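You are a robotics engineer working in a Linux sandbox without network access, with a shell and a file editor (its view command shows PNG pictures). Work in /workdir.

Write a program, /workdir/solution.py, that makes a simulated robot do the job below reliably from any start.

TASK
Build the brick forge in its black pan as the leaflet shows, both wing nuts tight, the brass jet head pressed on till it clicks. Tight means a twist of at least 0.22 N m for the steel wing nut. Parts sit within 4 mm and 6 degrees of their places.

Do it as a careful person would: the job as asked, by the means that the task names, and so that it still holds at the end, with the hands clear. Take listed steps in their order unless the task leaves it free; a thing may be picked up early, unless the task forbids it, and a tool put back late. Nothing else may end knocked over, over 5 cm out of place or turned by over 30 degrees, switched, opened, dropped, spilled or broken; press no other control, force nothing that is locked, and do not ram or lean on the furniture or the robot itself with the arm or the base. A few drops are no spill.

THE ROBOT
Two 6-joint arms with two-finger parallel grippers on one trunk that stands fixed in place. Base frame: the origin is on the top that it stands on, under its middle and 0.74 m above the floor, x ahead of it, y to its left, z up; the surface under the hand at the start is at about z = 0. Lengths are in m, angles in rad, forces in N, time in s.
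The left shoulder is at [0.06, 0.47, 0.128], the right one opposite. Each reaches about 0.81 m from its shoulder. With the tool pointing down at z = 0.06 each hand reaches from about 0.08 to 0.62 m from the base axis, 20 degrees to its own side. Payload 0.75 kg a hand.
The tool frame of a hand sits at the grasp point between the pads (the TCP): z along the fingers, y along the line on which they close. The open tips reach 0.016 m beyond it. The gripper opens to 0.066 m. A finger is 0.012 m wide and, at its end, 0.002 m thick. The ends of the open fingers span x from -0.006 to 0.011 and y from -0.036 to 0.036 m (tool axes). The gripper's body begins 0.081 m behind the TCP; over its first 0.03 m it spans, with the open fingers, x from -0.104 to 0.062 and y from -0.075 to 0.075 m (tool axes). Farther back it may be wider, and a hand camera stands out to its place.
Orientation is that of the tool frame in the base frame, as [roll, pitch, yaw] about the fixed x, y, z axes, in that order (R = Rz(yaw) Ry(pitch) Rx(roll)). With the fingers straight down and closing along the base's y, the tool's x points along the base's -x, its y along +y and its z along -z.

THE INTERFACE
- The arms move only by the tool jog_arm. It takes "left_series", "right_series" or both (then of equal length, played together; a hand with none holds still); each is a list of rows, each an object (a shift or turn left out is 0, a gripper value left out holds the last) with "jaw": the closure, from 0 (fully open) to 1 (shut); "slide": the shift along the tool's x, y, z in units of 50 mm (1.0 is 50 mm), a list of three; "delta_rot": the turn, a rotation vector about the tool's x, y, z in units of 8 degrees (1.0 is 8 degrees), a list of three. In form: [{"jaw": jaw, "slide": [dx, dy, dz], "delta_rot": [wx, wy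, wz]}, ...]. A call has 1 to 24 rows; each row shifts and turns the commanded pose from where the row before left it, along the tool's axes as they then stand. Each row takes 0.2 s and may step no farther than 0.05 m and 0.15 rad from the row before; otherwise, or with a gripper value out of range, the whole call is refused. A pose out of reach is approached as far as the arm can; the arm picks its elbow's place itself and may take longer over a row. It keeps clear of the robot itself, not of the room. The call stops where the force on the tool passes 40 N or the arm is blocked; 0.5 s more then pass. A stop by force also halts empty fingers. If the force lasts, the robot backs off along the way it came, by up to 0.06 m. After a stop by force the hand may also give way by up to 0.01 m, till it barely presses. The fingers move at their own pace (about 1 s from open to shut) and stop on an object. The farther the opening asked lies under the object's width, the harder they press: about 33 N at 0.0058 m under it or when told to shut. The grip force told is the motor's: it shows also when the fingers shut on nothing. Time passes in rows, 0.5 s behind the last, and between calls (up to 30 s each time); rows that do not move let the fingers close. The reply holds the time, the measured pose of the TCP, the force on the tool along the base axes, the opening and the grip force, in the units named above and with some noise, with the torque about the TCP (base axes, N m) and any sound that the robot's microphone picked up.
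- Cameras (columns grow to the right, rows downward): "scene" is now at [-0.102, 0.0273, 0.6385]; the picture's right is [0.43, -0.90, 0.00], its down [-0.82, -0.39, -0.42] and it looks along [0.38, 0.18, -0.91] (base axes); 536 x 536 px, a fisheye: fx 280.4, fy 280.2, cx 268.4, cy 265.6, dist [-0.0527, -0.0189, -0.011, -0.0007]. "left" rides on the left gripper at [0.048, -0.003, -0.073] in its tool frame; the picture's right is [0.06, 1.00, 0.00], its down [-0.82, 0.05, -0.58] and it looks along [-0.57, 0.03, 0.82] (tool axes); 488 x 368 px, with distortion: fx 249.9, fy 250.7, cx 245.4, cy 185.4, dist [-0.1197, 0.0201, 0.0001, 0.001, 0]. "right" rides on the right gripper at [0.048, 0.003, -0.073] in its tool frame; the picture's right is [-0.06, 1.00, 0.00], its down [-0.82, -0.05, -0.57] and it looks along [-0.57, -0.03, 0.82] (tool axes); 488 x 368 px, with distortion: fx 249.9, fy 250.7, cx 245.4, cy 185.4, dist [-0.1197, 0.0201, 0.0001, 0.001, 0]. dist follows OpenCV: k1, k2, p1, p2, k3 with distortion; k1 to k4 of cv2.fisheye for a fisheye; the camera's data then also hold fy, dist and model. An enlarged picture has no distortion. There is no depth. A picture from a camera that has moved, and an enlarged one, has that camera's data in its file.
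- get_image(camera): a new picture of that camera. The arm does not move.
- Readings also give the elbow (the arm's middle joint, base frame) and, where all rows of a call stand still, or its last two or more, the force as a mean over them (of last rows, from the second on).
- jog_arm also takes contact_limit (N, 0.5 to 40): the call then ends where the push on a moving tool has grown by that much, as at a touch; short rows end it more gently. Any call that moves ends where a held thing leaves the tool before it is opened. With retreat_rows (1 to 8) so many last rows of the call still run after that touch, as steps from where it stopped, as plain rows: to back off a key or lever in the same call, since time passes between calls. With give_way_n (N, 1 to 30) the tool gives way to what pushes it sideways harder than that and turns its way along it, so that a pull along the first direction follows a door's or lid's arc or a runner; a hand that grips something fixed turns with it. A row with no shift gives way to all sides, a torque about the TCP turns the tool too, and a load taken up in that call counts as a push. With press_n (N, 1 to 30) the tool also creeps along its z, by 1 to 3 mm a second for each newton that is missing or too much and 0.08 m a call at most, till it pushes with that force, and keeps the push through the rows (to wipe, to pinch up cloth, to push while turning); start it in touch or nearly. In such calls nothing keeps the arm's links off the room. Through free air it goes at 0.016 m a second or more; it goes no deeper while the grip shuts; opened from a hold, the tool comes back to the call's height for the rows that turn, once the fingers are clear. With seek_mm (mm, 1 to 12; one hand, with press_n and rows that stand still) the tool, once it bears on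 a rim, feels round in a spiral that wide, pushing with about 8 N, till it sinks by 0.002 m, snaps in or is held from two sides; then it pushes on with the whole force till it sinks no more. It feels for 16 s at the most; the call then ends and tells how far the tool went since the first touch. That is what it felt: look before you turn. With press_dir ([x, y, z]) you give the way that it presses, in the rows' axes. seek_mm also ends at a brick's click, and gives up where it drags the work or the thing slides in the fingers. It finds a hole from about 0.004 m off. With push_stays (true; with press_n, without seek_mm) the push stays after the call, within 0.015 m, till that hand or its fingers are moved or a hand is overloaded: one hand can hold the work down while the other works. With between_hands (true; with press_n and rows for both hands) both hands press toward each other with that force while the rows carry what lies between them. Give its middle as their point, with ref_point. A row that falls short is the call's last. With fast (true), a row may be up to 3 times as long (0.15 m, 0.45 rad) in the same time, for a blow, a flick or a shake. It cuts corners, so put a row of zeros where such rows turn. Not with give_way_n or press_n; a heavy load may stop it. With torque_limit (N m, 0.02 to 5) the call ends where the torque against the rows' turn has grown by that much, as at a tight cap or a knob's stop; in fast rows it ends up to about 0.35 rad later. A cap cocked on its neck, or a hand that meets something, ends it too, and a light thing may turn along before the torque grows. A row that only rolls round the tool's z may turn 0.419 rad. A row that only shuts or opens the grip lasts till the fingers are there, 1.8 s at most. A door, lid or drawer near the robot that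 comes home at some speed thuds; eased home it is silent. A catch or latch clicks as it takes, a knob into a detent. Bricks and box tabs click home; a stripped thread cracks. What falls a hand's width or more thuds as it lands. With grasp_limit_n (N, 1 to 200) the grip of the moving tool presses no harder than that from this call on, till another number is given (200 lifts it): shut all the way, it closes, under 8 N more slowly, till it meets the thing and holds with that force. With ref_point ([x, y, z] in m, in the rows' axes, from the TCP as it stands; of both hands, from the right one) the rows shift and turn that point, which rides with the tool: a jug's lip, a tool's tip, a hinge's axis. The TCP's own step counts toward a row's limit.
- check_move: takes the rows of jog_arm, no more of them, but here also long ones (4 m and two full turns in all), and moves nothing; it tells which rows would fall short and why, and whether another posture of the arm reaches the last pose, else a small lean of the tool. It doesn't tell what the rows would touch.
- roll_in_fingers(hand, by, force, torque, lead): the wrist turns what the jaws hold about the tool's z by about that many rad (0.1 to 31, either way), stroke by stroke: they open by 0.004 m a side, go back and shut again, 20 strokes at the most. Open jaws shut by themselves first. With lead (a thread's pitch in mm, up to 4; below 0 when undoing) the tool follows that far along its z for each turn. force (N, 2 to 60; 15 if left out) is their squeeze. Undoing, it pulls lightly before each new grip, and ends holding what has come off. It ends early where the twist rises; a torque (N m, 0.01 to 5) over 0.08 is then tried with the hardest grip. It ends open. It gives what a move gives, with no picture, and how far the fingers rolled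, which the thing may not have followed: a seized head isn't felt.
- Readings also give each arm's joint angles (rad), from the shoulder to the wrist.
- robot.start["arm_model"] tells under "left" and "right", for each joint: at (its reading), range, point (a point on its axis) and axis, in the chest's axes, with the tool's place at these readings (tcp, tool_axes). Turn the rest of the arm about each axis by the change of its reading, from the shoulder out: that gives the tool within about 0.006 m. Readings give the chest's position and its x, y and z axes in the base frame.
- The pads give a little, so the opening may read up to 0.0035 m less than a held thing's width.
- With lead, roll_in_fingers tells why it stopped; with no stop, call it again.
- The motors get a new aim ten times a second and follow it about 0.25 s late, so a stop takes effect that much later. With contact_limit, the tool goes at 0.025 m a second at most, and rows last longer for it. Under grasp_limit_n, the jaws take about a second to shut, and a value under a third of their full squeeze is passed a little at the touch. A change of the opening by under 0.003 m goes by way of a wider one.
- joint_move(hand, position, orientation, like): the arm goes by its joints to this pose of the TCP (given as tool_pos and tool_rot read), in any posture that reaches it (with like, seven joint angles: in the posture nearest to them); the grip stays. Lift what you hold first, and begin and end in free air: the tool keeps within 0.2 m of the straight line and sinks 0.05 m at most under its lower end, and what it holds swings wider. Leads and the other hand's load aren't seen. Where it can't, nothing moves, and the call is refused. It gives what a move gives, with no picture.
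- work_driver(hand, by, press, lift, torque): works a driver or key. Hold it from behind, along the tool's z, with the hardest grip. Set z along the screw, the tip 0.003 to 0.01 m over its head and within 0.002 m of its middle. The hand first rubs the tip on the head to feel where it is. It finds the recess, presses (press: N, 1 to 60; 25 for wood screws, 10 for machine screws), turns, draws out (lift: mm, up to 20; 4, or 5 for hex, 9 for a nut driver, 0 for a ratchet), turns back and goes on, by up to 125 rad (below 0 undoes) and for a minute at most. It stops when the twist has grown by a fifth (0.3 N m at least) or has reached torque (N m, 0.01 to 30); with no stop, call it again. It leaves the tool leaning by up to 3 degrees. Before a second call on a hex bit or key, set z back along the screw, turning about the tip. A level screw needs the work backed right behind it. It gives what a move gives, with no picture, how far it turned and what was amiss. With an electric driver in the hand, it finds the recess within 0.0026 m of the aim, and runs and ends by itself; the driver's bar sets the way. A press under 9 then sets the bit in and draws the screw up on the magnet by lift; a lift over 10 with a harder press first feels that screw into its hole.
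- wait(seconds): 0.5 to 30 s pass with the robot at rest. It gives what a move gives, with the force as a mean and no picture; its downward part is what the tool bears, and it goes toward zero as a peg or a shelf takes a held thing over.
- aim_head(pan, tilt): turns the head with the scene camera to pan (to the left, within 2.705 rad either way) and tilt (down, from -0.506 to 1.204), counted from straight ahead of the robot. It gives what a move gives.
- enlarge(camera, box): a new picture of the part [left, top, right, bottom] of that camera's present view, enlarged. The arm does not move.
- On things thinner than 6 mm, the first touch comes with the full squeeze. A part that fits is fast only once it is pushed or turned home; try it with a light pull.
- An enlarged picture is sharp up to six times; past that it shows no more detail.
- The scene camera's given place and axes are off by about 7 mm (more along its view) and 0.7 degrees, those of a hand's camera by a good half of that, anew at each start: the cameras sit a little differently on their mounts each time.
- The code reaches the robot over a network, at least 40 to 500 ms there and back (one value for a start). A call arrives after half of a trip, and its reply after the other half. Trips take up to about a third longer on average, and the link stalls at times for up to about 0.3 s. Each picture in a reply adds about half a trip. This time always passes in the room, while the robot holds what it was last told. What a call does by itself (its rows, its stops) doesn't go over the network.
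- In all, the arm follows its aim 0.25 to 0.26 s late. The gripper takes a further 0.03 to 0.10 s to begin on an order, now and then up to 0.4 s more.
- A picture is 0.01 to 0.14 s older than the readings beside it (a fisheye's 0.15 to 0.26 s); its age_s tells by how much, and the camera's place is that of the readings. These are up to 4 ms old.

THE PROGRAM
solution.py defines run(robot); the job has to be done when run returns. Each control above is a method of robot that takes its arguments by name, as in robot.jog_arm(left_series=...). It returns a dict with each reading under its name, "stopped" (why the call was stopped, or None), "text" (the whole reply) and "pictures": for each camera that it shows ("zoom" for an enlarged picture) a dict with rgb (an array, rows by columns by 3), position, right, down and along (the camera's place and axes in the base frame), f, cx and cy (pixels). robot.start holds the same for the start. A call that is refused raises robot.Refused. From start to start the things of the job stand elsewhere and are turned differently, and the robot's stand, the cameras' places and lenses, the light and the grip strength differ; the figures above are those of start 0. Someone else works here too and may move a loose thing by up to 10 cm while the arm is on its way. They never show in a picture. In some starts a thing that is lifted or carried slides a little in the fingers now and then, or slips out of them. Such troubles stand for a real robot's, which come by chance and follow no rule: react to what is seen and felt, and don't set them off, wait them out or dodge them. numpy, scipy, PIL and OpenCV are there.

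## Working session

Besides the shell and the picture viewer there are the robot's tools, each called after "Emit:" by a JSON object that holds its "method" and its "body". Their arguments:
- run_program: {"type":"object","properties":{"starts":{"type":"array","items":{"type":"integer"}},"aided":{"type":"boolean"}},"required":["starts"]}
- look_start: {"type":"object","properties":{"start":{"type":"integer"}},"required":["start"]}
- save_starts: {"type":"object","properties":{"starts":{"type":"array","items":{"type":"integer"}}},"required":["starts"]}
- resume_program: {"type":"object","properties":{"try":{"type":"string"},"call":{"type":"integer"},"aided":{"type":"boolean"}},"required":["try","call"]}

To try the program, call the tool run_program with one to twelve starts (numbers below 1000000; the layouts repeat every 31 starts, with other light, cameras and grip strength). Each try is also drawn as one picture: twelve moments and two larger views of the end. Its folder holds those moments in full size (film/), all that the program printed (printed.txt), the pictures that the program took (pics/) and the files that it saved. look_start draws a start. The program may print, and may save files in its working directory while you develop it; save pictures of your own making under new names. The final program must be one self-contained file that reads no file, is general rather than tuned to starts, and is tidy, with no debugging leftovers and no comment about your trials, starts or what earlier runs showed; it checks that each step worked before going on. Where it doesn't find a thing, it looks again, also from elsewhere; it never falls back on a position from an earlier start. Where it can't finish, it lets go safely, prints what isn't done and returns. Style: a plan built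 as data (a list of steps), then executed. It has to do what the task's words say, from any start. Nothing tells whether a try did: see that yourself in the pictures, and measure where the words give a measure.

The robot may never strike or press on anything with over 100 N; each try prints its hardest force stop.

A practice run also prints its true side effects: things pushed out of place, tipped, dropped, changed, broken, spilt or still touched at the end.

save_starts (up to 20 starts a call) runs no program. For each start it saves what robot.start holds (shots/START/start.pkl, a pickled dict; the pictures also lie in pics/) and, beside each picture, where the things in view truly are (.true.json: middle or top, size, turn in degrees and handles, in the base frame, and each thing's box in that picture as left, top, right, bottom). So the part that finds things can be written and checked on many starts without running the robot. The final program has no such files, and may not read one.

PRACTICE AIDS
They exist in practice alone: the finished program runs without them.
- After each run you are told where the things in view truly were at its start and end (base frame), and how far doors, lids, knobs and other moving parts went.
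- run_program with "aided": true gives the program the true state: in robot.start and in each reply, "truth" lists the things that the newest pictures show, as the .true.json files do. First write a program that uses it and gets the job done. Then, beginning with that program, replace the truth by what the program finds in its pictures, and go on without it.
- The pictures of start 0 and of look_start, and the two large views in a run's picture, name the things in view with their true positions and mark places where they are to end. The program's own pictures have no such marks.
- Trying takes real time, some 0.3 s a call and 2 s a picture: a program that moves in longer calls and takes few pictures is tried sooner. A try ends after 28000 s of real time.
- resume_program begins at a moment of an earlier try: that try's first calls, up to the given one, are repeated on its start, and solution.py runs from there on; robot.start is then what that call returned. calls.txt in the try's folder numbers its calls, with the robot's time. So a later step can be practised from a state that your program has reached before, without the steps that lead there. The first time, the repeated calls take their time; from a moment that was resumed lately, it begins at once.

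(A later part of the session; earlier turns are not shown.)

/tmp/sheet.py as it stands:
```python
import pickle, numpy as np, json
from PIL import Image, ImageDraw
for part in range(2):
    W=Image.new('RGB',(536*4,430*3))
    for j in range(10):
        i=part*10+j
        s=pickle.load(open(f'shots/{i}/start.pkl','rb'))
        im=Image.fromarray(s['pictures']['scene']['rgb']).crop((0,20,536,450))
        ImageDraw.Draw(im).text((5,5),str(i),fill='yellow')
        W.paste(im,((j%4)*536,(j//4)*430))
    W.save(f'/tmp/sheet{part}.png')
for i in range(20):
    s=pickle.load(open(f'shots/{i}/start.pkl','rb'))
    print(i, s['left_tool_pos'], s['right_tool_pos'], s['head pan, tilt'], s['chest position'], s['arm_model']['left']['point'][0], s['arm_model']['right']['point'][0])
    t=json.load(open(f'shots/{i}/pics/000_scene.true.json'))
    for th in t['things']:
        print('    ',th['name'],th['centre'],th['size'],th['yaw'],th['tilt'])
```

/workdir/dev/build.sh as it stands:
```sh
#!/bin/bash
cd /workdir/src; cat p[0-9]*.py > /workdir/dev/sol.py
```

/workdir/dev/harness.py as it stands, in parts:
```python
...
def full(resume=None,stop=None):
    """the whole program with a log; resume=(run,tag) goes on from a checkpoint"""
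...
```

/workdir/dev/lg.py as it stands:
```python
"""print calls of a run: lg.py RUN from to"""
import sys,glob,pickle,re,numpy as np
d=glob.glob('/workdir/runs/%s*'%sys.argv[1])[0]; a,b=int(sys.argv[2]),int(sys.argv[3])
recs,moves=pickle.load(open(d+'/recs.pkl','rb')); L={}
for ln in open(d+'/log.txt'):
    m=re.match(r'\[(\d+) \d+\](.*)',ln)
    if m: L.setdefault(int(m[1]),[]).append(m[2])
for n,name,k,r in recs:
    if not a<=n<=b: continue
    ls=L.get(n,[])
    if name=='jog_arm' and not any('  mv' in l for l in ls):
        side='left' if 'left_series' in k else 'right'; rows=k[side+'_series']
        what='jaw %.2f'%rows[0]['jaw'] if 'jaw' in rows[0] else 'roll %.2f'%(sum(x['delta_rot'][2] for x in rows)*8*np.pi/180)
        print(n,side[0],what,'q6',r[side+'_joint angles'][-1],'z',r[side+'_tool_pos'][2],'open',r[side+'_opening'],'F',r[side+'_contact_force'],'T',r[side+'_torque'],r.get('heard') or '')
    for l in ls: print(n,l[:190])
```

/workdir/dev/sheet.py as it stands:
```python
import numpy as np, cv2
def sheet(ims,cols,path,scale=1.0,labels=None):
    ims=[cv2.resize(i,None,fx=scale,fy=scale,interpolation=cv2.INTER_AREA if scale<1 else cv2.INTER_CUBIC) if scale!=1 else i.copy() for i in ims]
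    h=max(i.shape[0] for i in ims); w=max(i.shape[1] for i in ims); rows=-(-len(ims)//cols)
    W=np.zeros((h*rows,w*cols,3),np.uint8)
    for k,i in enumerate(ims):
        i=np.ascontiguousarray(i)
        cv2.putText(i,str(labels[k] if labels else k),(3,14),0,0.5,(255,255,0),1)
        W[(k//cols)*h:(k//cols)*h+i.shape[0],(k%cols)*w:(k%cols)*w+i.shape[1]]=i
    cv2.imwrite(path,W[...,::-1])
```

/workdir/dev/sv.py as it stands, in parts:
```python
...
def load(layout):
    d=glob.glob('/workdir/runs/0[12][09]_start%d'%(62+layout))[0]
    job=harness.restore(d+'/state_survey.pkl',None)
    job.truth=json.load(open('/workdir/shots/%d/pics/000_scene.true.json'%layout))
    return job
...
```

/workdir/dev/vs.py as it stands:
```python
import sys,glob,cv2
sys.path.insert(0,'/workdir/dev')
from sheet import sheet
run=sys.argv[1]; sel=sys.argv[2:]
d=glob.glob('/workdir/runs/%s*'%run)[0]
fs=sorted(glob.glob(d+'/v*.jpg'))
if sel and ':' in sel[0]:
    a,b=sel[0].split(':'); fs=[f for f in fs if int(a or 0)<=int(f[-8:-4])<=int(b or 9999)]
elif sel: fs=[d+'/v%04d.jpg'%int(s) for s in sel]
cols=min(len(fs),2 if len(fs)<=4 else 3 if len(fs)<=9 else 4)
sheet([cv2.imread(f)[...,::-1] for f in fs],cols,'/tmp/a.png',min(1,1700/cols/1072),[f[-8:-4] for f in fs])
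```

```bash
cd /workdir; cat src/p8_steps.py
```

```text
# ---------------------------------------------------------------- the steps

NUT_START_Z, NUT_SEAT_Z = ROD_Z - 0.0045, ROOF_Z + STRAP_Z
RUN_DOWN = 33.5     # turn from the start of the thread that leaves a nut just over the strap
STROKE_END = 2.6    # of the last joint, either way
TIGHT = 0.6         # N m as read; this includes the joint's own friction
DOOR_Z = 0.055


def make_room(job, step):
    """Moves away the parts that the growing forge would wall in."""
    bare = job.obstacles([name for name in job.loose() if PARTS[name] in KINDS])
    ghosts, frames = [], dict(pan=job.world.at('pan'))
    for later in (later for later in PLAN if later.lead is not None):
        for name in (name for name in job.loose() if PARTS[name] == later.kind):
            now, then = (job.access(name, job.world.at(name), obstacles) for obstacles in (bare, bare + ghosts))
            task = job.aside(name, ghosts) if then > max(now + 0.5, 1.6) else None
            if task:
                job.set_down(job.pick(task))
        frames[later.kind] = frames[later.base] @ later.place
        ghosts.append((frames[later.kind], SHAPES[later.kind]))


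def set_in(job, step):
    """Lets a part down into its place."""
    task = job.fetch(step)
    job.lower(task)
    job.release(task)
    job.confirm(task)
    return task


def start_nut(job, step):
    """Sets a nut on its rod and gives it its first turn; a light pull tells that the thread has caught."""
    task = job.fetch(step)
    side, arm = task.side, job.arms[task.side]
    task = task._replace(place=task.place @ turn(Z, job.world.joints(side, job.tool_for(task))[5] + STROKE_END))
    job.travel(side, job.tool_for(task, task.lead))
    for press in (0.003, 0.005, 0.007):
        job.bring(side, job.tool_for(task, shift(z=task.touch + 0.01)), 0.001)
        job.check_hold(task, ['pan'])
        job.bring(side, job.tool_for(task, shift(z=task.touch + 0.003)), 0.0006)
        job.move(side, job.tool_for(task, shift(z=-press)), 0.002, free=False)
        if arm.roll(2 * STROKE_END, 0.23):
            raise Trouble(f'the {task.name} does not turn')
        before = job.world.tool(side)
        job.move(side, shift(z=0.008) @ before, 0.002, free=False)
        if job.world.tool(side)[2, 3] - before[2, 3] < 0.004:
            job.move(side, before, 0.002, free=False)
            job.let_go(task.name, side, OPEN)
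            job.turned[task.name] = 2 * STROKE_END
            return task
        job.move(side, shift(z=0.015) @ before, 0.003)
        arm.roll(-2 * STROKE_END)
    raise Trouble(f'the thread of the {task.name} does not catch')


def nut_task(job, step):
    """The task by which a nut came onto the step's rod."""
    return next(task for task in job.done if task and np.allclose(task.place[:2, 3], step.place[:2, 3]))


def turn_nut(job, task, angle, doubt=3):
    """Notes that a nut has been screwed down by this angle, give or take doubt (degrees)."""
    yaw = heading(inv(job.world.at('pan')) @ job.world.at(task.name)) - angle
    job.turned[task.name] += angle
    height = max(NUT_START_Z - PITCH * job.turned[task.name] / (2 * np.pi), NUT_SEAT_Z)
    job.world.seat(task.name, 'pan', planar(*task.place[:2, 3], yaw, height), spread(np.array([0.4, 0.4, 1]), np.array([1, 1, doubt])))


def see_wings(job, task):
    """Looks how far a nut has truly followed the fingers."""
    view, found = job.hand_view(task.side), []
    job.world.loosen('roof', spread(0.5, 0.4))
    job.study(view, ['pan', 'roof'])
    for ahead in np.arange(-90, 90, 22.5) * DEG:
        turn_nut(job, task, ahead, 8)
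        fit = job.world.measure(view, task.name, need=np.inf)
        found += [(fit.share, ahead - fit.motion[5])] if fit else []
        turn_nut(job, task, -ahead)
    share, ahead = max(found, default=(0, 0))
    if share < 0.6:
        raise Trouble(f'the {task.name} is not seen on its rod')
    turn_nut(job, task, ahead)
    job.study(view, [task.name])


def regrip_nut(job, task):
    """Brings the open hand to a nut on its rod, turned well back, and shuts it on the hub."""
    world, side, arm = job.world, task.side, job.arms[task.side]

    def grasp():
        goals = world.at(task.name) @ turn(Z, np.array([0, np.pi])) @ tool_pose(KINDS['nut'].grip_z * Z)
        return goals[np.argmin(np.abs(world.joints(side, goals)[:, 5] + 1.3))]

    turn_nut(job, task, 0)
    if np.linalg.norm((world.tool(side) - grasp())[:3, 3]) > 0.01:
        job.park(OTHER[side])
        arm.grip(OPEN)
        job.travel(side, grasp() @ shift(z=-0.035))
        see_wings(job, task)
        job.bring(side, world.tool(side) @ shift(*(inv(world.tool(side)) @ grasp())[:3, 3]), 0.003)
    if arm.roll(world.joints(side, grasp())[5] - arm.q[5]):
        raise Trouble('the open hand met something')
    job.bring(side, grasp(), 0.001, 4)
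    arm.grip(0)
    if not job.grips(task.name, side):
        raise Trouble(f'the fingers did not close on the hub of the {task.name}')


def screw(job, task, enough):
    """Screws a nut down by half turns, until it has made enough turns or is tight.  Tells whether it is tight."""
    arm = job.arms[task.side]
    for stroke in range(20):
        regrip_nut(job, task)
        start, far = arm.q[5], job.turned[task.name] + np.pi < RUN_DOWN + 1
        end = min(start + np.pi, 2.9)
        met = arm.roll(end - start, 0.27 if far else 0.14, torque_limit=0.2 if far else 0.12)
        for _ in range(60 if met else 0):
            if abs(arm.torque[2]) > TIGHT or arm.q[5] > end - 0.02:
                break
            arm.roll(0.1 if abs(arm.torque[2]) < 0.35 else 0.035, 0.04)
        tight, slipped = abs(arm.torque[2]) > TIGHT, not job.grips(task.name, task.side)
        turn_nut(job, task, arm.q[5] - start)
        if met:
            arm.roll(-0.15)
        arm.grip(OPEN)
        if met or slipped or stroke % 4 == 0:
            see_wings(job, task)
        if tight or job.turned[task.name] > enough:
            return tight
    raise Trouble(f'the {task.name} does not get tight')


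def run_down(job, step):
    """Runs a nut down to just over the strap.  Tightened alone, it would lever the roof up."""
    task = nut_task(job, step)
    if screw(job, task, RUN_DOWN - np.pi / 2):
        raise Trouble(f'the {task.name} binds above the strap')
    return task


def tighten(job, step):
    """Screws a nut down until it withstands the twist TIGHT, and looks whether it bears on the strap."""
    task = nut_task(job, step)._replace(place=step.place)
    screw(job, task, np.inf)
    job.move(task.side, shift(z=0.035) @ job.world.tool(task.side), 0.01)
    job.world.loosen(task.name, spread(np.array([0, 0, 3]), 0))
    if job.look(task.side, task.name, ['pan']) and job.offset(task)[0][2] > 0.0037:
        raise Trouble(f'the {task.name} binds above the strap')
    return task


def press_on(job, step):
    """Sets the jet head on the tube and presses until it clicks."""
    task = job.fetch(step)
    side, arm = task.side, job.arms[task.side]
    arm.clicked = False
    job.lower(task)
    seat = job.tool_for(task)
    for depth in np.arange(0.006, 0.04, 0.003):
        if arm.clicked or arm.force[2] > 32:
            break
        job.follow(side, (shift(z=-depth) @ seat)[None], free=False)
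    job.move(side, job.world.tool(side), 0.003, free=False)
    if not arm.clicked:
        raise Trouble('the jet head did not click')
    job.release(task)
    return task


def lean_in(job, step):
    """Stands the door in its slot, leaning away from the roof so that the fingers have room."""
    task = job.fetch(step)
    job.lower(task)
    job.release(task)
    job.world.loosen(task.name, spread(2, 6))
    if not job.look(task.side, task.name, ['pan']):
        raise Trouble('the door is not seen in its slot')
    return task


def push_upright(job, step):
    """Pushes the top of the leaning door toward the walls with the shut fingers."""
    leaning = job.done[-1]
    task = leaning._replace(place=planar(*step.place[:2, 3], heading(leaning.place), FLOOR_Z))
    world, side = job.world, task.side
    R = (world.at('pan') @ leaning.place @ leaning.tool)[:3, :3]

    def tips(p):
        return pose(R, p) @ shift(-0.003, 0, -0.016)

    top = apply(world.at(task.name), DOOR_Z * Z)
    job.arms[side].grip(0)
    if np.linalg.norm(world.tool(side)[:3, 3] - top) > 0.1:
        job.travel(side, tips(top) @ shift(z=-0.04))
        job.look(side, task.name, ['pan'])
    job.bring(side, tips(top + 0.006 * Z), 0.001)
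    job.move(side, tips(top - 0.003 * Z), 0.003, free=False)
    job.move(side, tips(apply(world.at('pan') @ task.place, (DOOR_Z - 0.008) * Z)), 0.002, free=False)
    job.move(side, world.tool(side) @ shift(z=-0.05), 0.008)
    job.arms[side].grip(OPEN)
    world.seat(task.name, 'pan', task.place, spread(2.5, 4))
    job.confirm(task)
    return task


DOOR_LEAN = 17 * DEG
DOOR_LEANING = shift(-0.129 + 0.01 * np.tan(DOOR_LEAN), 0, FLOOR_Z) @ turn(Y, -DOOR_LEAN) @ planar(0.016, 0, np.pi / 2)
UPRIGHT = np.zeros(1)

PLAN = [
    Step('make room around the pan', make_room),
    Step('lay the hearth tile', set_in, 'tile', 'pan', planar(-0.0165, 0, 0, FLOOR_Z), shift(z=0.028), 0.008),
    Step('stand the back wall', set_in, 'back', 'pan', planar(0.0755, 0, np.pi / 2, FLOOR_Z), shift(z=0.04), 0.016),
    Step('stand the right wall', set_in, 'wall', 'pan', shift(-0.0165, -0.0475, FLOOR_Z), shift(-0.012, 0, 0.04), 0.016),
    Step('stand the left wall', set_in, 'wall', 'pan', shift(-0.0165, 0.0475, FLOOR_Z), shift(-0.012, 0, 0.04), 0.016),
    Step('lay the roof on', set_in, 'roof', 'pan', shift(z=ROOF_Z), shift(z=0.035), 0.016),
    Step('start the left wing nut', start_nut, 'nut', 'pan', shift(0, ROD_Y, NUT_START_Z), shift(z=0.012), 0.0045, UPRIGHT),
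    Step('run the left wing nut down', run_down, 'nut', 'pan', shift(0, ROD_Y, NUT_SEAT_Z)),
    Step('start the right wing nut', start_nut, 'nut', 'pan', shift(0, -ROD_Y, NUT_START_Z), shift(z=0.012), 0.0045, UPRIGHT),
    Step('run the right wing nut down', run_down, 'nut', 'pan', shift(0, -ROD_Y, NUT_SEAT_Z)),
    Step('tighten the right wing nut', tighten, 'nut', 'pan', shift(0, -ROD_Y, NUT_SEAT_Z)),
    Step('tighten the left wing nut', tighten, 'nut', 'pan', shift(0, ROD_Y, NUT_SEAT_Z)),
    Step('tighten the right wing nut again', tighten, 'nut', 'pan', shift(0, -ROD_Y, NUT_SEAT_Z)),
    Step('put the burner tube in', set_in, 'tube', 'roof', shift(z=COLLAR_Z - FLANGE_Z), shift(z=0.07), 0.052),
    Step('press the jet head on', press_on, 'jet', 'tube', shift(z=TUBE_Z - 0.015), shift(z=0.04), 0.015),
    Step('lean the door into its slot', lean_in, 'door', 'pan', DOOR_LEANING, shift(-0.008, 0, 0.03), 0.01),
    Step('push the door upright', push_upright, 'door', 'pan', planar(-0.1125, 0, np.pi / 2, FLOOR_Z)),
]
ATTEMPTS = 6


def prepare(job):
    """Finds everything and learns the errors of both arms."""
    job.robot.aim_head(pan=0, tilt=1.1)
    job.world.head = view_pose(job.robot.get_image(camera='scene')['pictures']['scene'])
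    job.survey()
    if 'pan' in job.missing():
        job.search()
    if 'pan' in job.missing():
        raise Trouble('the pan is not in sight')
    job.placed.append('pan')
    for side in ('right', 'left'):
        job.calibrate(side)
    job.search()


def carry_out(job, step):
    """Does one step, with fresh looks and other grasps after a trouble."""
    job.tried = []
    for attempt in range(ATTEMPTS):
        try:
            if attempt:
                job.recover()
            if not any(PARTS[name] == step.kind for name in job.loose()) and step.lead is not None:
                job.survey()
                job.search()
            task = step.action(job, step)
        except (Trouble, job.robot.Refused) as trouble:
            print(f'{step.title}: {trouble}')
        else:
            job.done.append(task)
            job.placed += [task.name] if task and task.name not in job.placed else []
            return
    raise Trouble(f'could not {step.title}')


def run(robot):
    job = Job(robot)
    try:
        prepare(job)
        for step in PLAN:
            carry_out(job, step)
        for side in job.arms:
            job.park(side)
        print('The forge is built.')
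    except (Trouble, robot.Refused) as trouble:
        print(f'Stopped: {trouble}.  Not done:', ', '.join(step.title for step in PLAN[len(job.done):]))
        try:
            job.recover()
        except (Trouble, robot.Refused) as trouble:
            print(f'The hands are not clear: {trouble}')
```

```bash
cd /workdir; bash dev/build.sh; cat > solution.py <<'E'
import sys; sys.path.insert(0,'/workdir/dev')
from harness import *
run=full()
E
```

```text
(no output)
```

Emit:
{"method": "run_program", "body": {"starts": [1,2,3,13]}}

```text
start 1: the program ran to its end; ended at 1097 s after 684 calls; force stops 0; side effects: none; picture: runs/024_start1/film.png
truly, at the start (base frame, m): orange hearth tile middle [0.228, 0.119, 0.013], turned -18.0 degrees; back wall brick middle [0.314, 0.413, 0.043], turned -2.0 degrees; long wall brick middle [0.352, 0.29, 0.043], turned -116.0 degrees; long wall brick middle [0.481, 0.213, 0.043], turned -9.0 degrees; orange door brick middle [0.221, -0.06, 0.028], turned 118.0 degrees; forge roof middle [0.357, -0.41, 0.031], turned 176.0 degrees; burner tube middle [0.399, -0.174, 0.058], turned -79.0 degrees; steel wing nut middle [0.144, -0.02, 0.013], turned 84.0 degrees; steel wing nut middle [0.23, 0.253, 0.013], turned -15.0 degrees; brass jet head middle [0.295, -0.236, 0.027], turned -169.0 degrees; leaflet middle [0.599, -0.249, 0.133], turned -95.0 degrees
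truly, at the end (base frame, m): orange hearth tile middle [0.37, -0.049, 0.041], turned 90.0 degrees; back wall brick middle [0.462, -0.05, 0.071], turned 90.0 degrees; long wall brick middle [0.369, -0.002, 0.071], turned -90.0 degrees; long wall brick middle [0.369, -0.096, 0.071], turned -90.0 degrees; orange door brick middle [0.221, -0.06, 0.028], turned 118.0 degrees; forge roof middle [0.386, -0.05, 0.144], turned 90.0 degrees; burner tube middle [0.399, -0.174, 0.058], turned -79.0 degrees; steel wing nut middle [0.386, -0.139, 0.159], turned -104.0 degrees; steel wing nut middle [0.386, 0.039, 0.153], turned 166.0 degrees; brass jet head middle [0.295, -0.236, 0.027], turned -169.0 degrees
[72] stand the back wall: no way for the left hand
[80] stand the back wall: no way for the left hand
[399] start the right wing nut: the right arm was stopped in row 4 (right hand): the held thing left the tool; the commanded pose is now the measured one
[456] start the right wing nut: no nut is in sight
[510] start the right wing nut: no nut is in sight
[565] start the right wing nut: no nut is in sight
[619] start the right wing nut: no nut is in sight
[672] start the right wing nut: no nut is in sight
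[672] Stopped: could not start the right wing nut.  Not done: start the right wing nut, run the right wing nut down, tighten the right wing nut, tighten the left wing nut, tighten the right wing nut again, put the burner tube in, press the jet head on, lean the door into its slot, push the door upright
cpu 210 sim 1095 calls 684 wall 23:02:47-23:33:50

start 2: the program ran to its end; ended at 200 s after 94 calls; force stops 6, the hardest at 42 N; side effects: bf floor is still touched; picture: runs/024_start2/film.png
truly, at the start (base frame, m): orange hearth tile middle [0.37, 0.148, 0.012], turned -113.0 degrees; back wall brick middle [0.575, 0.227, 0.043], turned -175.0 degrees; long wall brick middle [0.376, 0.262, 0.043], turned 109.0 degrees; long wall brick middle [0.376, 0.36, 0.043], turned -98.0 degrees; orange door brick middle [0.063, -0.194, 0.028], turned 149.0 degrees; forge roof middle [0.383, -0.214, 0.031], turned 68.0 degrees; burner tube middle [0.145, -0.318, 0.058], turned 54.0 degrees; steel wing nut middle [0.202, 0.22, 0.013], turned 166.0 degrees; steel wing nut middle [0.614, 0.289, 0.013], turned 19.0 degrees; brass jet head middle [0.396, -0.421, 0.027], turned -173.0 degrees; leaflet middle [0.631, -0.279, 0.133], turned -89.0 degrees
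truly, at the end (base frame, m): orange hearth tile middle [0.37, 0.149, 0.012], turned -113.0 degrees; back wall brick middle [0.575, 0.227, 0.043], turned -175.0 degrees; long wall brick middle [0.376, 0.262, 0.043], turned 109.0 degrees; long wall brick middle [0.376, 0.36, 0.043], turned -98.0 degrees; orange door brick middle [0.063, -0.194, 0.028], turned 149.0 degrees; forge roof middle [0.383, -0.214, 0.031], turned 68.0 degrees; burner tube middle [0.145, -0.318, 0.058], turned 54.0 degrees; steel wing nut middle [0.202, 0.22, 0.013], turned 166.0 degrees; steel wing nut middle [0.614, 0.289, 0.013], turned 19.0 degrees; brass jet head middle [0.396, -0.421, 0.027], turned -173.0 degrees
[47] lay the hearth tile: the left arm was stopped in row 8 (left hand): the force on the tool passed its limit at 40 N (the readings are from after the stop); the commanded pose is now the measured one
[51] lay the hearth tile: the left arm was stopped in row 3 (left hand): the force on the tool passed its limit at 42 N (the readings are from after the stop); the commanded pose is now the measured one
[55] lay the hearth tile: the left arm was stopped in row 4 (left hand): the force on the tool passed its limit at 40 N (the readings are from after the stop); the commanded pose is now the measured one
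[59] lay the hearth tile: the left arm was stopped in row 4 (left hand): the held thing left the tool; the commanded pose is now the measured one
[86] lay the hearth tile: the left arm was stopped in row 8 (left hand): the force on the tool passed its limit at 40 N (the readings are from after the stop); the commanded pose is now the measured one
[90] lay the hearth tile: the left arm was stopped in row 3 (left hand): the force on the tool passed its limit at 42 N (the readings are from after the stop); the commanded pose is now the measured one
[90] Stopped: could not lay the hearth tile.  Not done: lay the hearth tile, stand the back wall, stand the right wall, stand the left wall, lay the roof on, start the left wing nut, run the left wing nut down, start the right wing nut, run the right wing nut down, tighten the right wing nut, tighten the left wing nut, tighten the right wing nut again, put the burner tube in, press the jet head on, lean the door into its slot, push the door upright
[94] The hands are not clear: the left arm was stopped in row 3 (left hand): the force on the tool passed its limit at 40 N (the readings are from after the stop); the commanded pose is now the measured one
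cpu 73 sim 200 calls 94 wall 23:02:49-23:08:43

start 3: the program ran to its end; ended at 717 s after 424 calls; force stops 0; side effects: none; picture: runs/024_start3/film.png
truly, at the start (base frame, m): orange hearth tile middle [0.324, 0.228, 0.013], turned -36.0 degrees; back wall brick middle [0.299, 0.433, 0.043], turned -114.0 degrees; long wall brick middle [0.503, 0.44, 0.043], turned -85.0 degrees; long wall brick middle [0.56, 0.251, 0.043], turned 40.0 degrees; orange door brick middle [0.092, -0.207, 0.028], turned 103.0 degrees; forge roof middle [0.341, -0.134, 0.031], turned 8.0 degrees; burner tube middle [-0.004, -0.269, 0.058], turned -126.0 degrees; steel wing nut middle [0.173, 0.087, 0.013], turned 129.0 degrees; steel wing nut middle [0.062, 0.131, 0.013], turned -172.0 degrees; brass jet head middle [0.323, -0.336, 0.027], turned 13.0 degrees; leaflet middle [0.578, -0.249, 0.133], turned -88.0 degrees
truly, at the end (base frame, m): orange hearth tile middle [0.319, 0.05, 0.041], turned 90.0 degrees; back wall brick middle [0.412, 0.05, 0.071], turned -89.0 degrees; long wall brick middle [0.371, 0.247, 0.016], turned 100.0 degrees; long wall brick middle [0.321, 0.002, 0.071], turned 90.0 degrees; orange door brick middle [0.092, -0.207, 0.028], turned 103.0 degrees; forge roof middle [0.341, -0.134, 0.031], turned 8.0 degrees; burner tube middle [-0.004, -0.269, 0.058], turned -126.0 degrees; steel wing nut middle [0.173, 0.087, 0.013], turned 129.0 degrees; steel wing nut middle [0.062, 0.131, 0.013], turned -172.0 degrees; brass jet head middle [0.323, -0.336, 0.027], turned 13.0 degrees
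[129] stand the right wall: the left arm was stopped in row 24 (left hand): the held thing left the tool; the commanded pose is now the measured one
[216] stand the left wall: the first wall is not where it should be
[255] stand the left wall: the first wall is not where it should be
[294] stand the left wall: the first wall is not where it should be
[333] stand the left wall: the first wall is not where it should be
[371] stand the left wall: the first wall is not where it should be
[410] stand the left wall: the first wall is not where it should be
[410] Stopped: could not stand the left wall.  Not done: stand the left wall, lay the roof on, start the left wing nut, run the left wing nut down, start the right wing nut, run the right wing nut down, tighten the right wing nut, tighten the left wing nut, tighten the right wing nut again, put the burner tube in, press the jet head on, lean the door into its slot, push the door upright
cpu 160 sim 714 calls 424 wall 23:02:48-23:23:22

start 13: the program ran to its end; ended at 206 s after 130 calls; force stops 0; side effects: bf back is still touched; picture: runs/024_start13/film.png
truly, at the start (base frame, m): orange hearth tile middle [0.33, 0.211, 0.013], turned -105.0 degrees; back wall brick middle [0.202, 0.31, 0.043], turned -97.0 degrees; long wall brick middle [0.034, 0.251, 0.043], turned -38.0 degrees; long wall brick middle [0.424, 0.517, 0.043], turned -35.0 degrees; orange door brick middle [0.153, -0.34, 0.028], turned -83.0 degrees; forge roof middle [0.331, -0.244, 0.031], turned -170.0 degrees; burner tube middle [0.113, -0.155, 0.058], turned -31.0 degrees; steel wing nut middle [0.206, 0.131, 0.013], turned -1.0 degrees; steel wing nut middle [0.464, 0.332, 0.013], turned -120.0 degrees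; brass jet head middle [0.217, -0.04, 0.027], turned -111.0 degrees; leaflet middle [0.607, -0.222, 0.133], turned -94.0 degrees
truly, at the end (base frame, m): orange hearth tile middle [0.369, 0.051, 0.041], turned -90.0 degrees; back wall brick middle [0.554, 0.245, 0.075], turned -93.0 degrees; long wall brick middle [0.034, 0.251, 0.043], turned -38.0 degrees; long wall brick middle [0.424, 0.517, 0.043], turned -35.0 degrees; orange door brick middle [0.153, -0.34, 0.028], turned -83.0 degrees; forge roof middle [0.331, -0.244, 0.031], turned -170.0 degrees; burner tube middle [0.113, -0.155, 0.058], turned -31.0 degrees; steel wing nut middle [0.206, 0.131, 0.013], turned -1.0 degrees; steel wing nut middle [0.464, 0.332, 0.013], turned -120.0 degrees; brass jet head middle [0.217, -0.04, 0.027], turned -111.0 degrees; leaflet middle [0.607, -0.222, 0.133], turned -94.0 degrees
[95] stand the back wall: the back wall does not sit in the hand as it did
[101] stand the back wall: the back wall does not sit in the hand as it did
[107] stand the back wall: the back wall does not sit in the hand as it did
[113] stand the back wall: the back wall does not sit in the hand as it did
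[119] stand the back wall: the back wall does not sit in the hand as it did
[125] stand the back wall: the back wall does not sit in the hand as it did
[125] Stopped: could not stand the back wall.  Not done: stand the back wall, stand the right wall, stand the left wall, lay the roof on, start the left wing nut, run the left wing nut down, start the right wing nut, run the right wing nut down, tighten the right wing nut, tighten the left wing nut, tighten the right wing nut again, put the burner tube in, press the jet head on, lean the door into its slot, push the door upright
[130] The hands are not clear: the back wall does not sit in the hand as it did
cpu 64 sim 205 calls 130 wall 23:02:48-23:09:26
```

```bash
cd /workdir; grep -v "  mv" runs/024_start2/log.txt | cut -c1-230 | sed -n 1,75p
```

```text
[15 52] look right | pan 0.88/124 [7.6, 1.4, -0.0, -1.6, -1.8, 1.3]
[17 56] look right | pan 0.88/139 [-0.6, -3.5, -3.4, -0.7, 0.1, 0.0]
[20 61] look right | pan 0.87/134 [1.9, 1.1, -0.3, -0.4, -0.4, -0.1]
[27 80] look left | pan 0.75/122 [-15.1, 0.3, 3.3, -1.1, 2.5, 0.2]
[30 86] look left | pan 0.80/125 [2.2, -1.3, -1.1, 0.2, 0.7, 0.1]
[33 92] look left | pan 0.88/123 [1.0, 0.2, -2.9, 0.5, 0.3, -0.1]
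[33 92] STEP make room around the pan
[33 92] CHECKPOINT 1
[33 92] STEP lay the hearth tile
[33 92] PICK tile left cost 2.1 lean -0 open 0.066 at [0.369, 0.147, -0.0] 157
[37 105] look left | pan 0.68/136 [1.5, -0.6, 1.9, -0.1, 0.3, 0.1] | tile 0.63/157 [0.9, -1.0, -0.1, 0.0, 0.0, 0.1]
[38 105] look scene | pan 0.79/144  | tile 0.95/96 [-1.4, 0.9, -1.2, 0.0, -0.0, -0.0]
[41 109] look left | tile 0.63/150 
[44 113] look left | tile 0.68/142 
[47 119] STOPPED stopped in row 8 (left hand): the force on the tool passed its limit at 40 N (the readings are from after the stop); the commanded pose is now the measured one
[47 119] PRINT lay the hearth tile: the left arm was stopped in row 8 (left hand): the force on the tool passed its limit at 40 N (the readings are from after the stop); the commanded pose is now the measured one
[51 125] STOPPED stopped in row 3 (left hand): the force on the tool passed its limit at 42 N (the readings are from after the stop); the commanded pose is now the measured one
[51 125] PRINT lay the hearth tile: the left arm was stopped in row 3 (left hand): the force on the tool passed its limit at 42 N (the readings are from after the stop); the commanded pose is now the measured one
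[55 132] STOPPED stopped in row 4 (left hand): the force on the tool passed its limit at 40 N (the readings are from after the stop); the commanded pose is now the measured one
[55 132] PRINT lay the hearth tile: the left arm was stopped in row 4 (left hand): the force on the tool passed its limit at 40 N (the readings are from after the stop); the commanded pose is now the measured one
[59 138] STOPPED stopped in row 4 (left hand): the held thing left the tool; the commanded pose is now the measured one
[59 138] PRINT lay the hearth tile: the left arm was stopped in row 4 (left hand): the held thing left the tool; the commanded pose is now the measured one
[73 151] PICK tile left cost 2.4 lean -0 open 0.066 at [0.37, 0.148, -0.0] 157
[77 175] look left | pan 0.63/123 [0.6, -0.5, 1.6, -0.1, 0.0, 0.0] | tile 0.62/153 
[78 175] look scene | pan 0.80/145  | tile 0.95/98 
[81 179] look left | tile 0.62/149 
[83 181] look left | tile 0.62/143 
[86 188] STOPPED stopped in row 8 (left hand): the force on the tool passed its limit at 40 N (the readings are from after the stop); the commanded pose is now the measured one
[86 188] PRINT lay the hearth tile: the left arm was stopped in row 8 (left hand): the force on the tool passed its limit at 40 N (the readings are from after the stop); the commanded pose is now the measured one
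[90 194] STOPPED stopped in row 3 (left hand): the force on the tool passed its limit at 42 N (the readings are from after the stop); the commanded pose is now the measured one
[90 194] PRINT lay the hearth tile: the left arm was stopped in row 3 (left hand): the force on the tool passed its limit at 42 N (the readings are from after the stop); the commanded pose is now the measured one
[90 194] PRINT Stopped: could not lay the hearth tile.  Not done: lay the hearth tile, stand the back wall, stand the right wall, stand the left wall, lay the roof on, start the left wing nut, run the left wing nut down, start the
[94 200] STOPPED stopped in row 3 (left hand): the force on the tool passed its limit at 40 N (the readings are from after the stop); the commanded pose is now the measured one
[94 200] PRINT The hands are not clear: the left arm was stopped in row 3 (left hand): the force on the tool passed its limit at 40 N (the readings are from after the stop); the commanded pose is now the measured one
```

View /workdir/runs/024_start2/film.png

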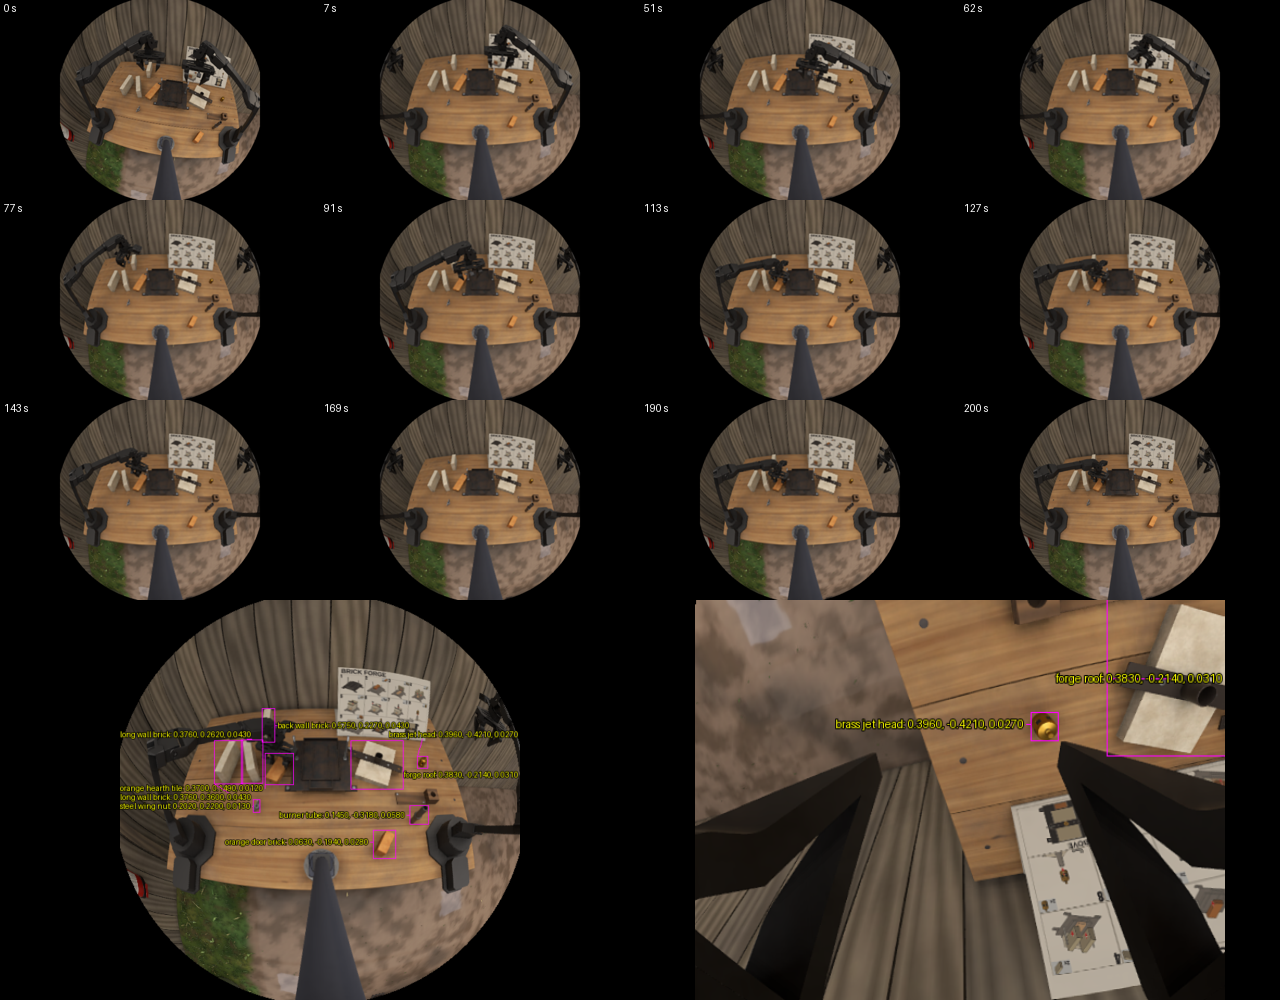

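```bash
cd /workdir; python3 dev/lg.py 024_start2 43 52 | cut -c1-330; python3 dev/vs.py 024_start2 37 38 41 44
```

```text
43    mv left 1 err [0.5, -0.6, 0.9, -0.1, -0.1, 0.0] F [-1.1, 1.8, 0.4] 
44  look left | tile 0.68/142 Traceback (most recent call last):
  File "/workdir/dev/lg.py", line 13, in <module>
    what='jaw %.2f'%rows[0]['jaw'] if 'jaw' in rows[0] else 'roll %.2f'%(sum(x['delta_rot'][2] for x in rows)*8*np.pi/180)
                                                                         ~~~^^^^^^^^^^^^^^^^^^^^^^^^^^^^^^^^^
  File "/workdir/dev/lg.py", line 13, in <genexpr>
    what='jaw %.2f'%rows[0]['jaw'] if 'jaw' in rows[0] else 'roll %.2f'%(sum(x['delta_rot'][2] for x in rows)*8*np.pi/180)
                                                                             ~^^^^^^^^^^^^^
KeyError: 'delta_rot'
```

View /tmp/a.png

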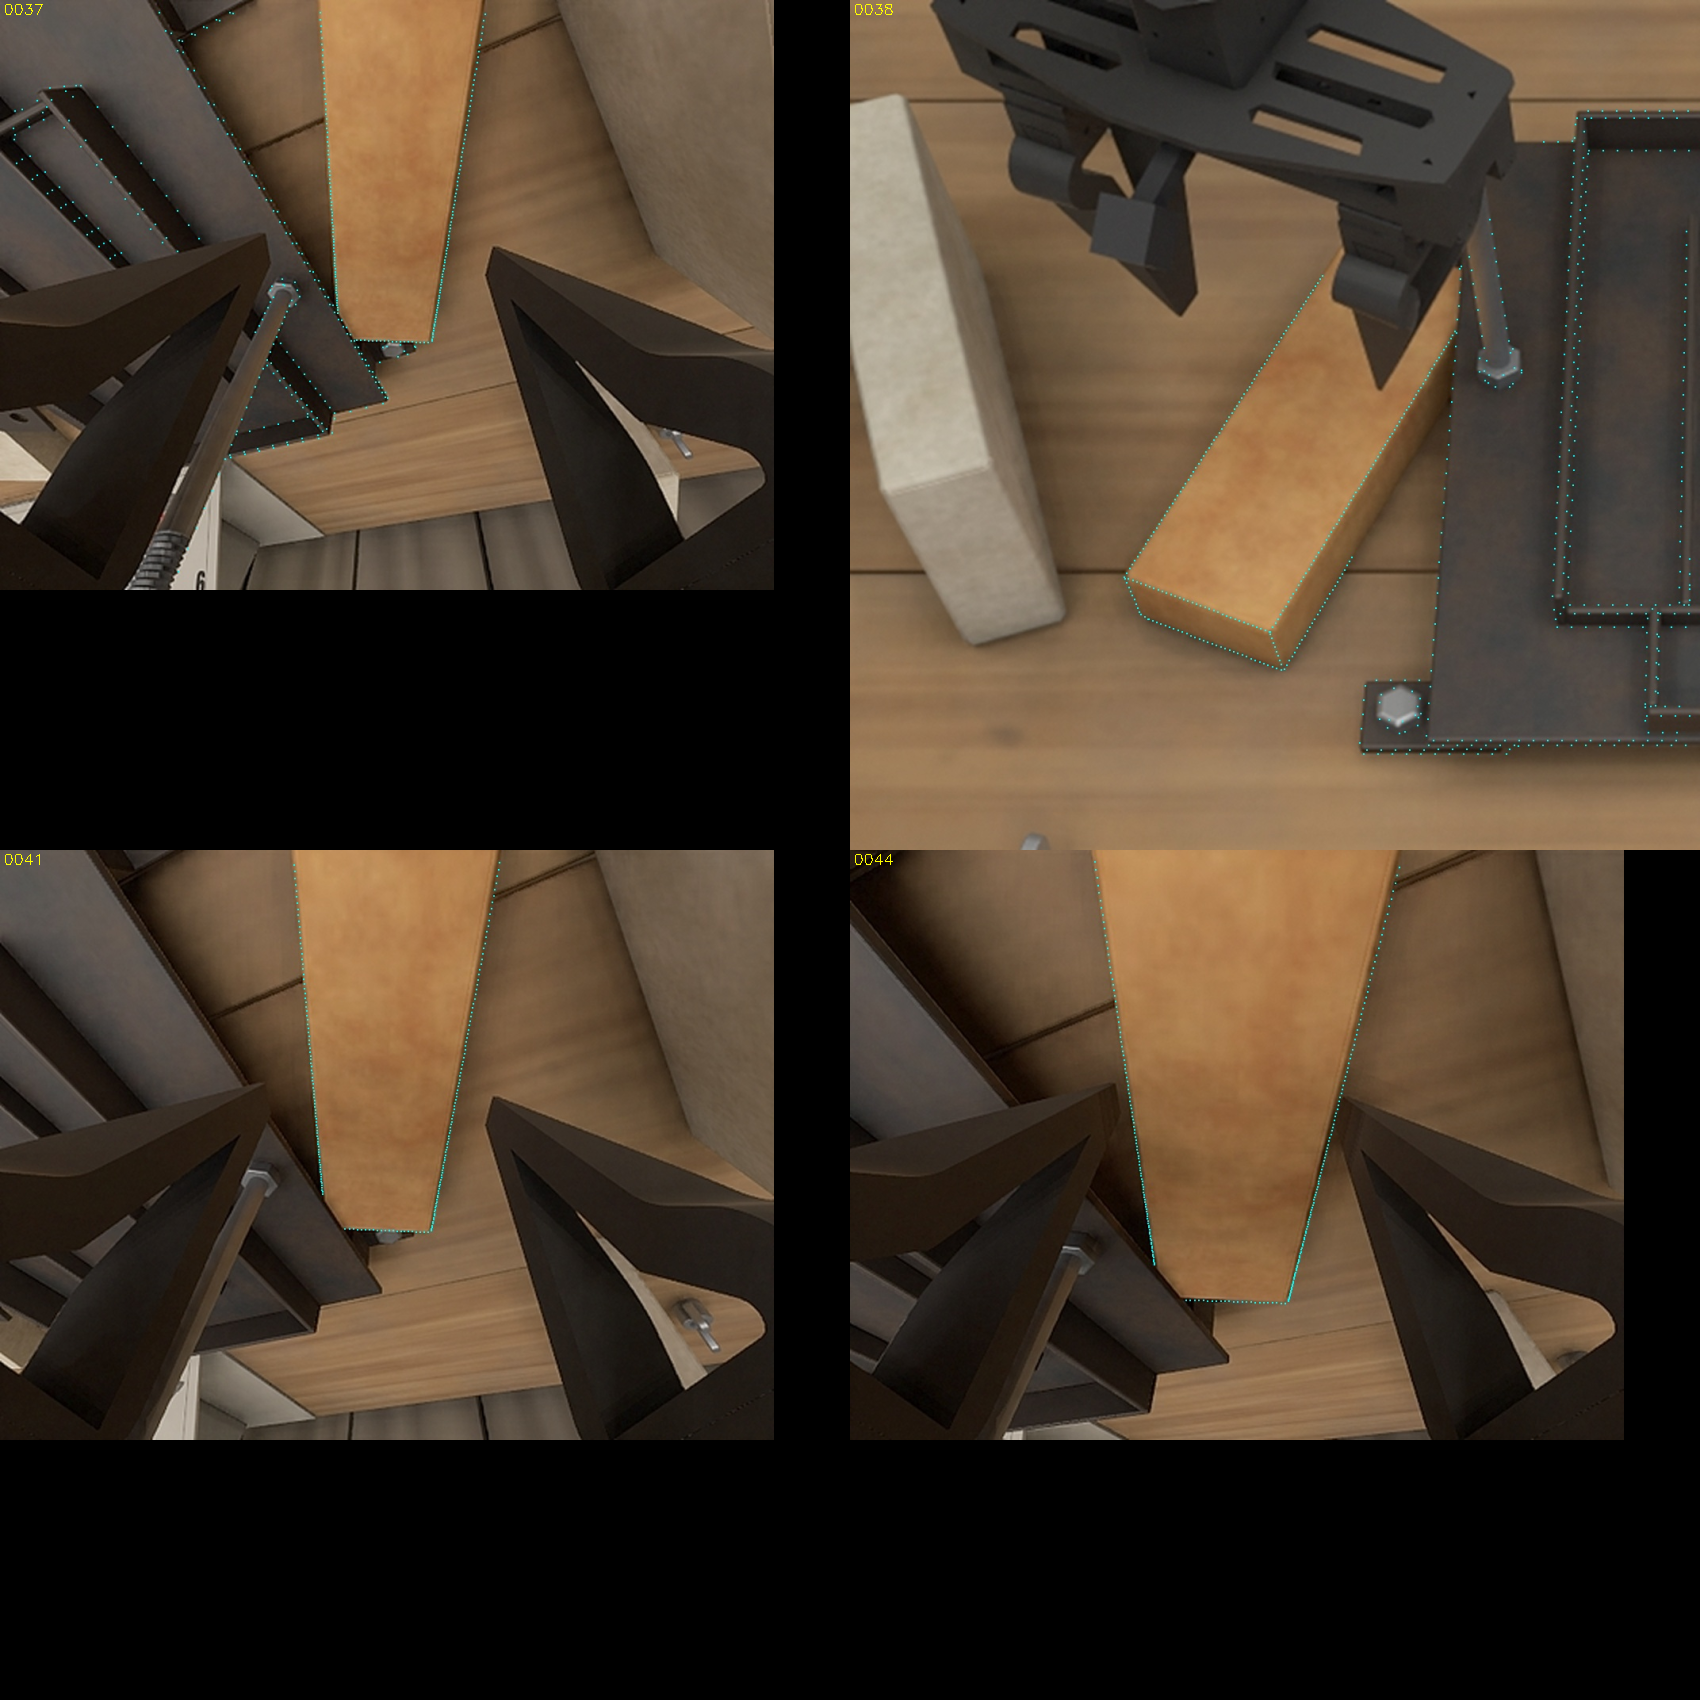

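```bash
cd /workdir; cat dev/lg.py; sed -i "s/what='jaw %.2f'%rows\[0\]\['jaw'\] if 'jaw' in rows\[0\] else/what='jaw %.2f'%rows[-1]['jaw'] if 'jaw' in rows[-1] else/" dev/lg.py; python3 dev/lg.py 024_start2 44 60 | cut -c1-260; python3 - <<'E'
import pickle,numpy as np
recs,moves=pickle.load(open('/workdir/runs/024_start2/recs.pkl','rb'))
for n,name,k,r in recs:
    if n in (47,):
        print(name,[np.round(np.array(x.get('slide',[0,0,0]))*50,1).tolist() for x in k['left_series']]); print(r['text'][:900])
E
```

```text
"""print calls of a run: lg.py RUN from to"""
import sys,glob,pickle,re,numpy as np
d=glob.glob('/workdir/runs/%s*'%sys.argv[1])[0]; a,b=int(sys.argv[2]),int(sys.argv[3])
recs,moves=pickle.load(open(d+'/recs.pkl','rb')); L={}
for ln in open(d+'/log.txt'):
    m=re.match(r'\[(\d+) \d+\](.*)',ln)
    if m: L.setdefault(int(m[1]),[]).append(m[2])
for n,name,k,r in recs:
    if not a<=n<=b: continue
    ls=L.get(n,[])
    if name=='jog_arm' and not any('  mv' in l for l in ls):
        side='left' if 'left_series' in k else 'right'; rows=k[side+'_series']
        what='jaw %.2f'%rows[0]['jaw'] if 'jaw' in rows[0] else 'roll %.2f'%(sum(x['delta_rot'][2] for x in rows)*8*np.pi/180)
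        print(n,side[0],what,'q6',r[side+'_joint angles'][-1],'z',r[side+'_tool_pos'][2],'open',r[side+'_opening'],'F',r[side+'_contact_force'],'T',r[side+'_torque'],r.get('heard') or '')
    for l in ls: print(n,l[:190])
44  look left | tile 0.68/142 
45 l jaw 1.00 q6 0.384 z 0.025 open 0.0518 F [2.1, -2.3, 0.4] T [0.38, 0.09, 0.02] 
47  STOPPED stopped in row 8 (left hand): the force on the tool passed its limit at 40 N (the readings are from after the stop); the commanded pose is now the measured one
47    mv left 8 err [-16.4, 15.5, -0.2, 2.5, 2.9, -0.3] F [-1.7, 0.1, -0.2] contact
47  PRINT lay the hearth tile: the left arm was stopped in row 8 (left hand): the force on the tool passed its limit at 40 N (the readings are from after the stop); the commanded pose is now th
49    mv left 2 err [-0.0, -0.0, 9.5, -0.5, -0.3, -0.1] F [8.2, -8.7, -27.7] 
51  STOPPED stopped in row 3 (left hand): the force on the tool passed its limit at 42 N (the readings are from after the stop); the commanded pose is now the measured one
51    mv left 9 err [0.6, -2.0, 159.0, -1.3, -0.1, -1.3] F [0.7, -0.8, -0.5] 
51  PRINT lay the hearth tile: the left arm was stopped in row 3 (left hand): the force on the tool passed its limit at 42 N (the readings are from after the stop); the commanded pose is now th
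53    mv left 3 err [-0.0, -0.0, 9.7, -0.2, -0.2, 0.0] F [5.2, -4.8, -26.6] 
55  STOPPED stopped in row 4 (left hand): the force on the tool passed its limit at 40 N (the readings are from after the stop); the commanded pose is now the measured one
55    mv left 9 err [1.8, -2.0, 154.5, -1.5, -0.7, -1.2] F [-0.8, 0.6, 8.0] 
55  PRINT lay the hearth tile: the left arm was stopped in row 4 (left hand): the force on the tool passed its limit at 40 N (the readings are from after the stop); the commanded pose is now th
57    mv left 3 err [-0.0, -0.0, 9.8, -0.1, 0.0, -0.1] F [5.4, -5.9, -19.7] 
59  STOPPED stopped in row 4 (left hand): the held thing left the tool; the commanded pose is now the measured one
59    mv left 8 err [0.3, 0.3, 109.6, 0.2, 0.6, -0.9] F [-0.5, -0.2, 2.0] 
59  PRINT lay the hearth tile: the left arm was stopped in row 4 (left hand): the held thing left the tool; the commanded pose is now the measured one
jog_arm [[2.3, 2.0, -3.5], [2.8, 1.3, 0.2], [2.8, 1.3, 0.2], [3.3, 0.0, 0.2], [2.8, 1.3, 0.2], [2.8, 1.3, 0.2], [2.8, 1.1, 0.2], [2.8, 1.3, 0.2]]
time_s: 119.4
left_tool_pos: [0.368, 0.1544, 0.0252]
left_tool_rot: [-3.086, 0.027, 2.78]
left_contact_force: [-1.7, 0.1, -0.2]
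left_torque: [0.07, -0.37, 0.06]
left_opening: 0.0518
left_gripper_force: 32.7
left_joint angles: [0.778, 0.41, 0.0, 1.702, 0.049, 0.981, 0.391]
left_elbow: [0.1832, 0.3482, 0.3814]
right_tool_pos: [0.2823, -0.5151, 0.3194]
right_tool_rot: [-3.1, -0.002, 2.963]
right_contact_force: [-0.1, -0.3, 0.4]
right_torque: [0.02, 0.07, 0.0]
right_opening: 0.0658
right_gripper_force: 0.1
right_joint angles: [-0.164, -0.389, 0.0, 1.653, -0.044, 1.881, 0.0]
right_elbow: [0.0058, -0.4591, 0.4272]
left joints allow a turn about the tool's z of: [3.316, -2.618]
chest position: [-0.0001, -0.0, 0.128]
chest axes: [[1.0, 0.0001, 0.0], [-0.0001, 1.0, 0.0], [0.0, 0.0, 1.0]]
head pan, tilt: [0.002, 1.098]
stops so far: 1, the hardest at 40 N
stopped in row 8 (left hand): the force on
```

```bash
cd /workdir; python3 dev/lg.py 024_start13 82 102 | cut -c1-230; python3 dev/vs.py 024_start13 $(ls runs/024_start13/v*.jpg | sed 's/.*v0*//;s/.jpg//' | awk '$1>=88 && $1<=96' | tail -4)
```

```text
82    mv left 3 err [0.1, 0.0, -0.7, 0.4, 0.1, 0.2] F [0.8, 1.0, 2.6] 
83  look left | back wall 0.88/143 
84    mv left 4 err [0.5, 0.7, -0.4, 0.2, -0.0, 0.0] F [0.5, 0.0, 2.7] 
85  look left | back wall 0.87/127 [0.4, 0.3, 1.7, -0.1, -0.1, 0.0]
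86 l jaw 1.00 q6 -1.4 z 0.0755 open 0.0317 F [1.6, -1.3, 1.2] T [0.26, 0.08, 0.01] 
88    mv left 4 err [1.6, -1.3, 4.1, -0.4, -0.6, -0.2] F [0.3, -1.0, -6.3] 
89  look left | pan 0.69/12  | back wall 0.79/129 [-1.4, 0.8, 0.1, -0.3, -0.5, 0.2]
90  look scene | back wall 0.93/141 [1.6, -0.7, -0.2, -0.7, 0.2, -0.0]
91    mv left 1 err [0.8, -0.3, 0.8, -0.0, -0.0, 0.1] F [-0.3, -0.3, -6.3] 
92    mv left 18 err [0.0, 1.1, -3.8, -0.2, 0.0, -0.3] F [-7.9, 6.4, -4.5] 
93    mv left 1 err [-1.6, -1.1, 0.8, -0.1, 0.3, -0.3] F [9.1, -9.1, -1.5] 
94  look left | pan 0.84/49 [-0.1, 2.4, -2.1, 0.2, -0.1, -0.1] | tile 0.86/90 [1.0, -0.8, 2.2, -0.1, -0.0, 0.0] | back wall 0.09/100 
95  look scene | pan 0.75/325  | tile 0.53/190  | back wall 0.19/134 
95  PRINT stand the back wall: the back wall does not sit in the hand as it did
97    mv left 3 err [-2.4, -1.2, -1.1, 0.1, 0.0, 0.1] F [-7.7, 7.0, -4.3] 
98    mv left 7 err [0.3, 6.1, -12.6, 1.1, 1.5, 0.4] F [8.2, -5.0, 2.8] 
99    mv left 1 err [0.8, 7.1, -12.0, 1.1, 0.7, 0.7] F [-6.1, -1.2, 13.6] 
100  look left | pan 0.53/78 [0.1, 1.5, -1.0, -0.0, -0.0, 0.0] | back wall 0.07/167 
101  look scene | pan 0.83/63  | tile 0.98/29  | back wall 0.06/143 
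101  PRINT stand the back wall: the back wall does not sit in the hand as it did
```

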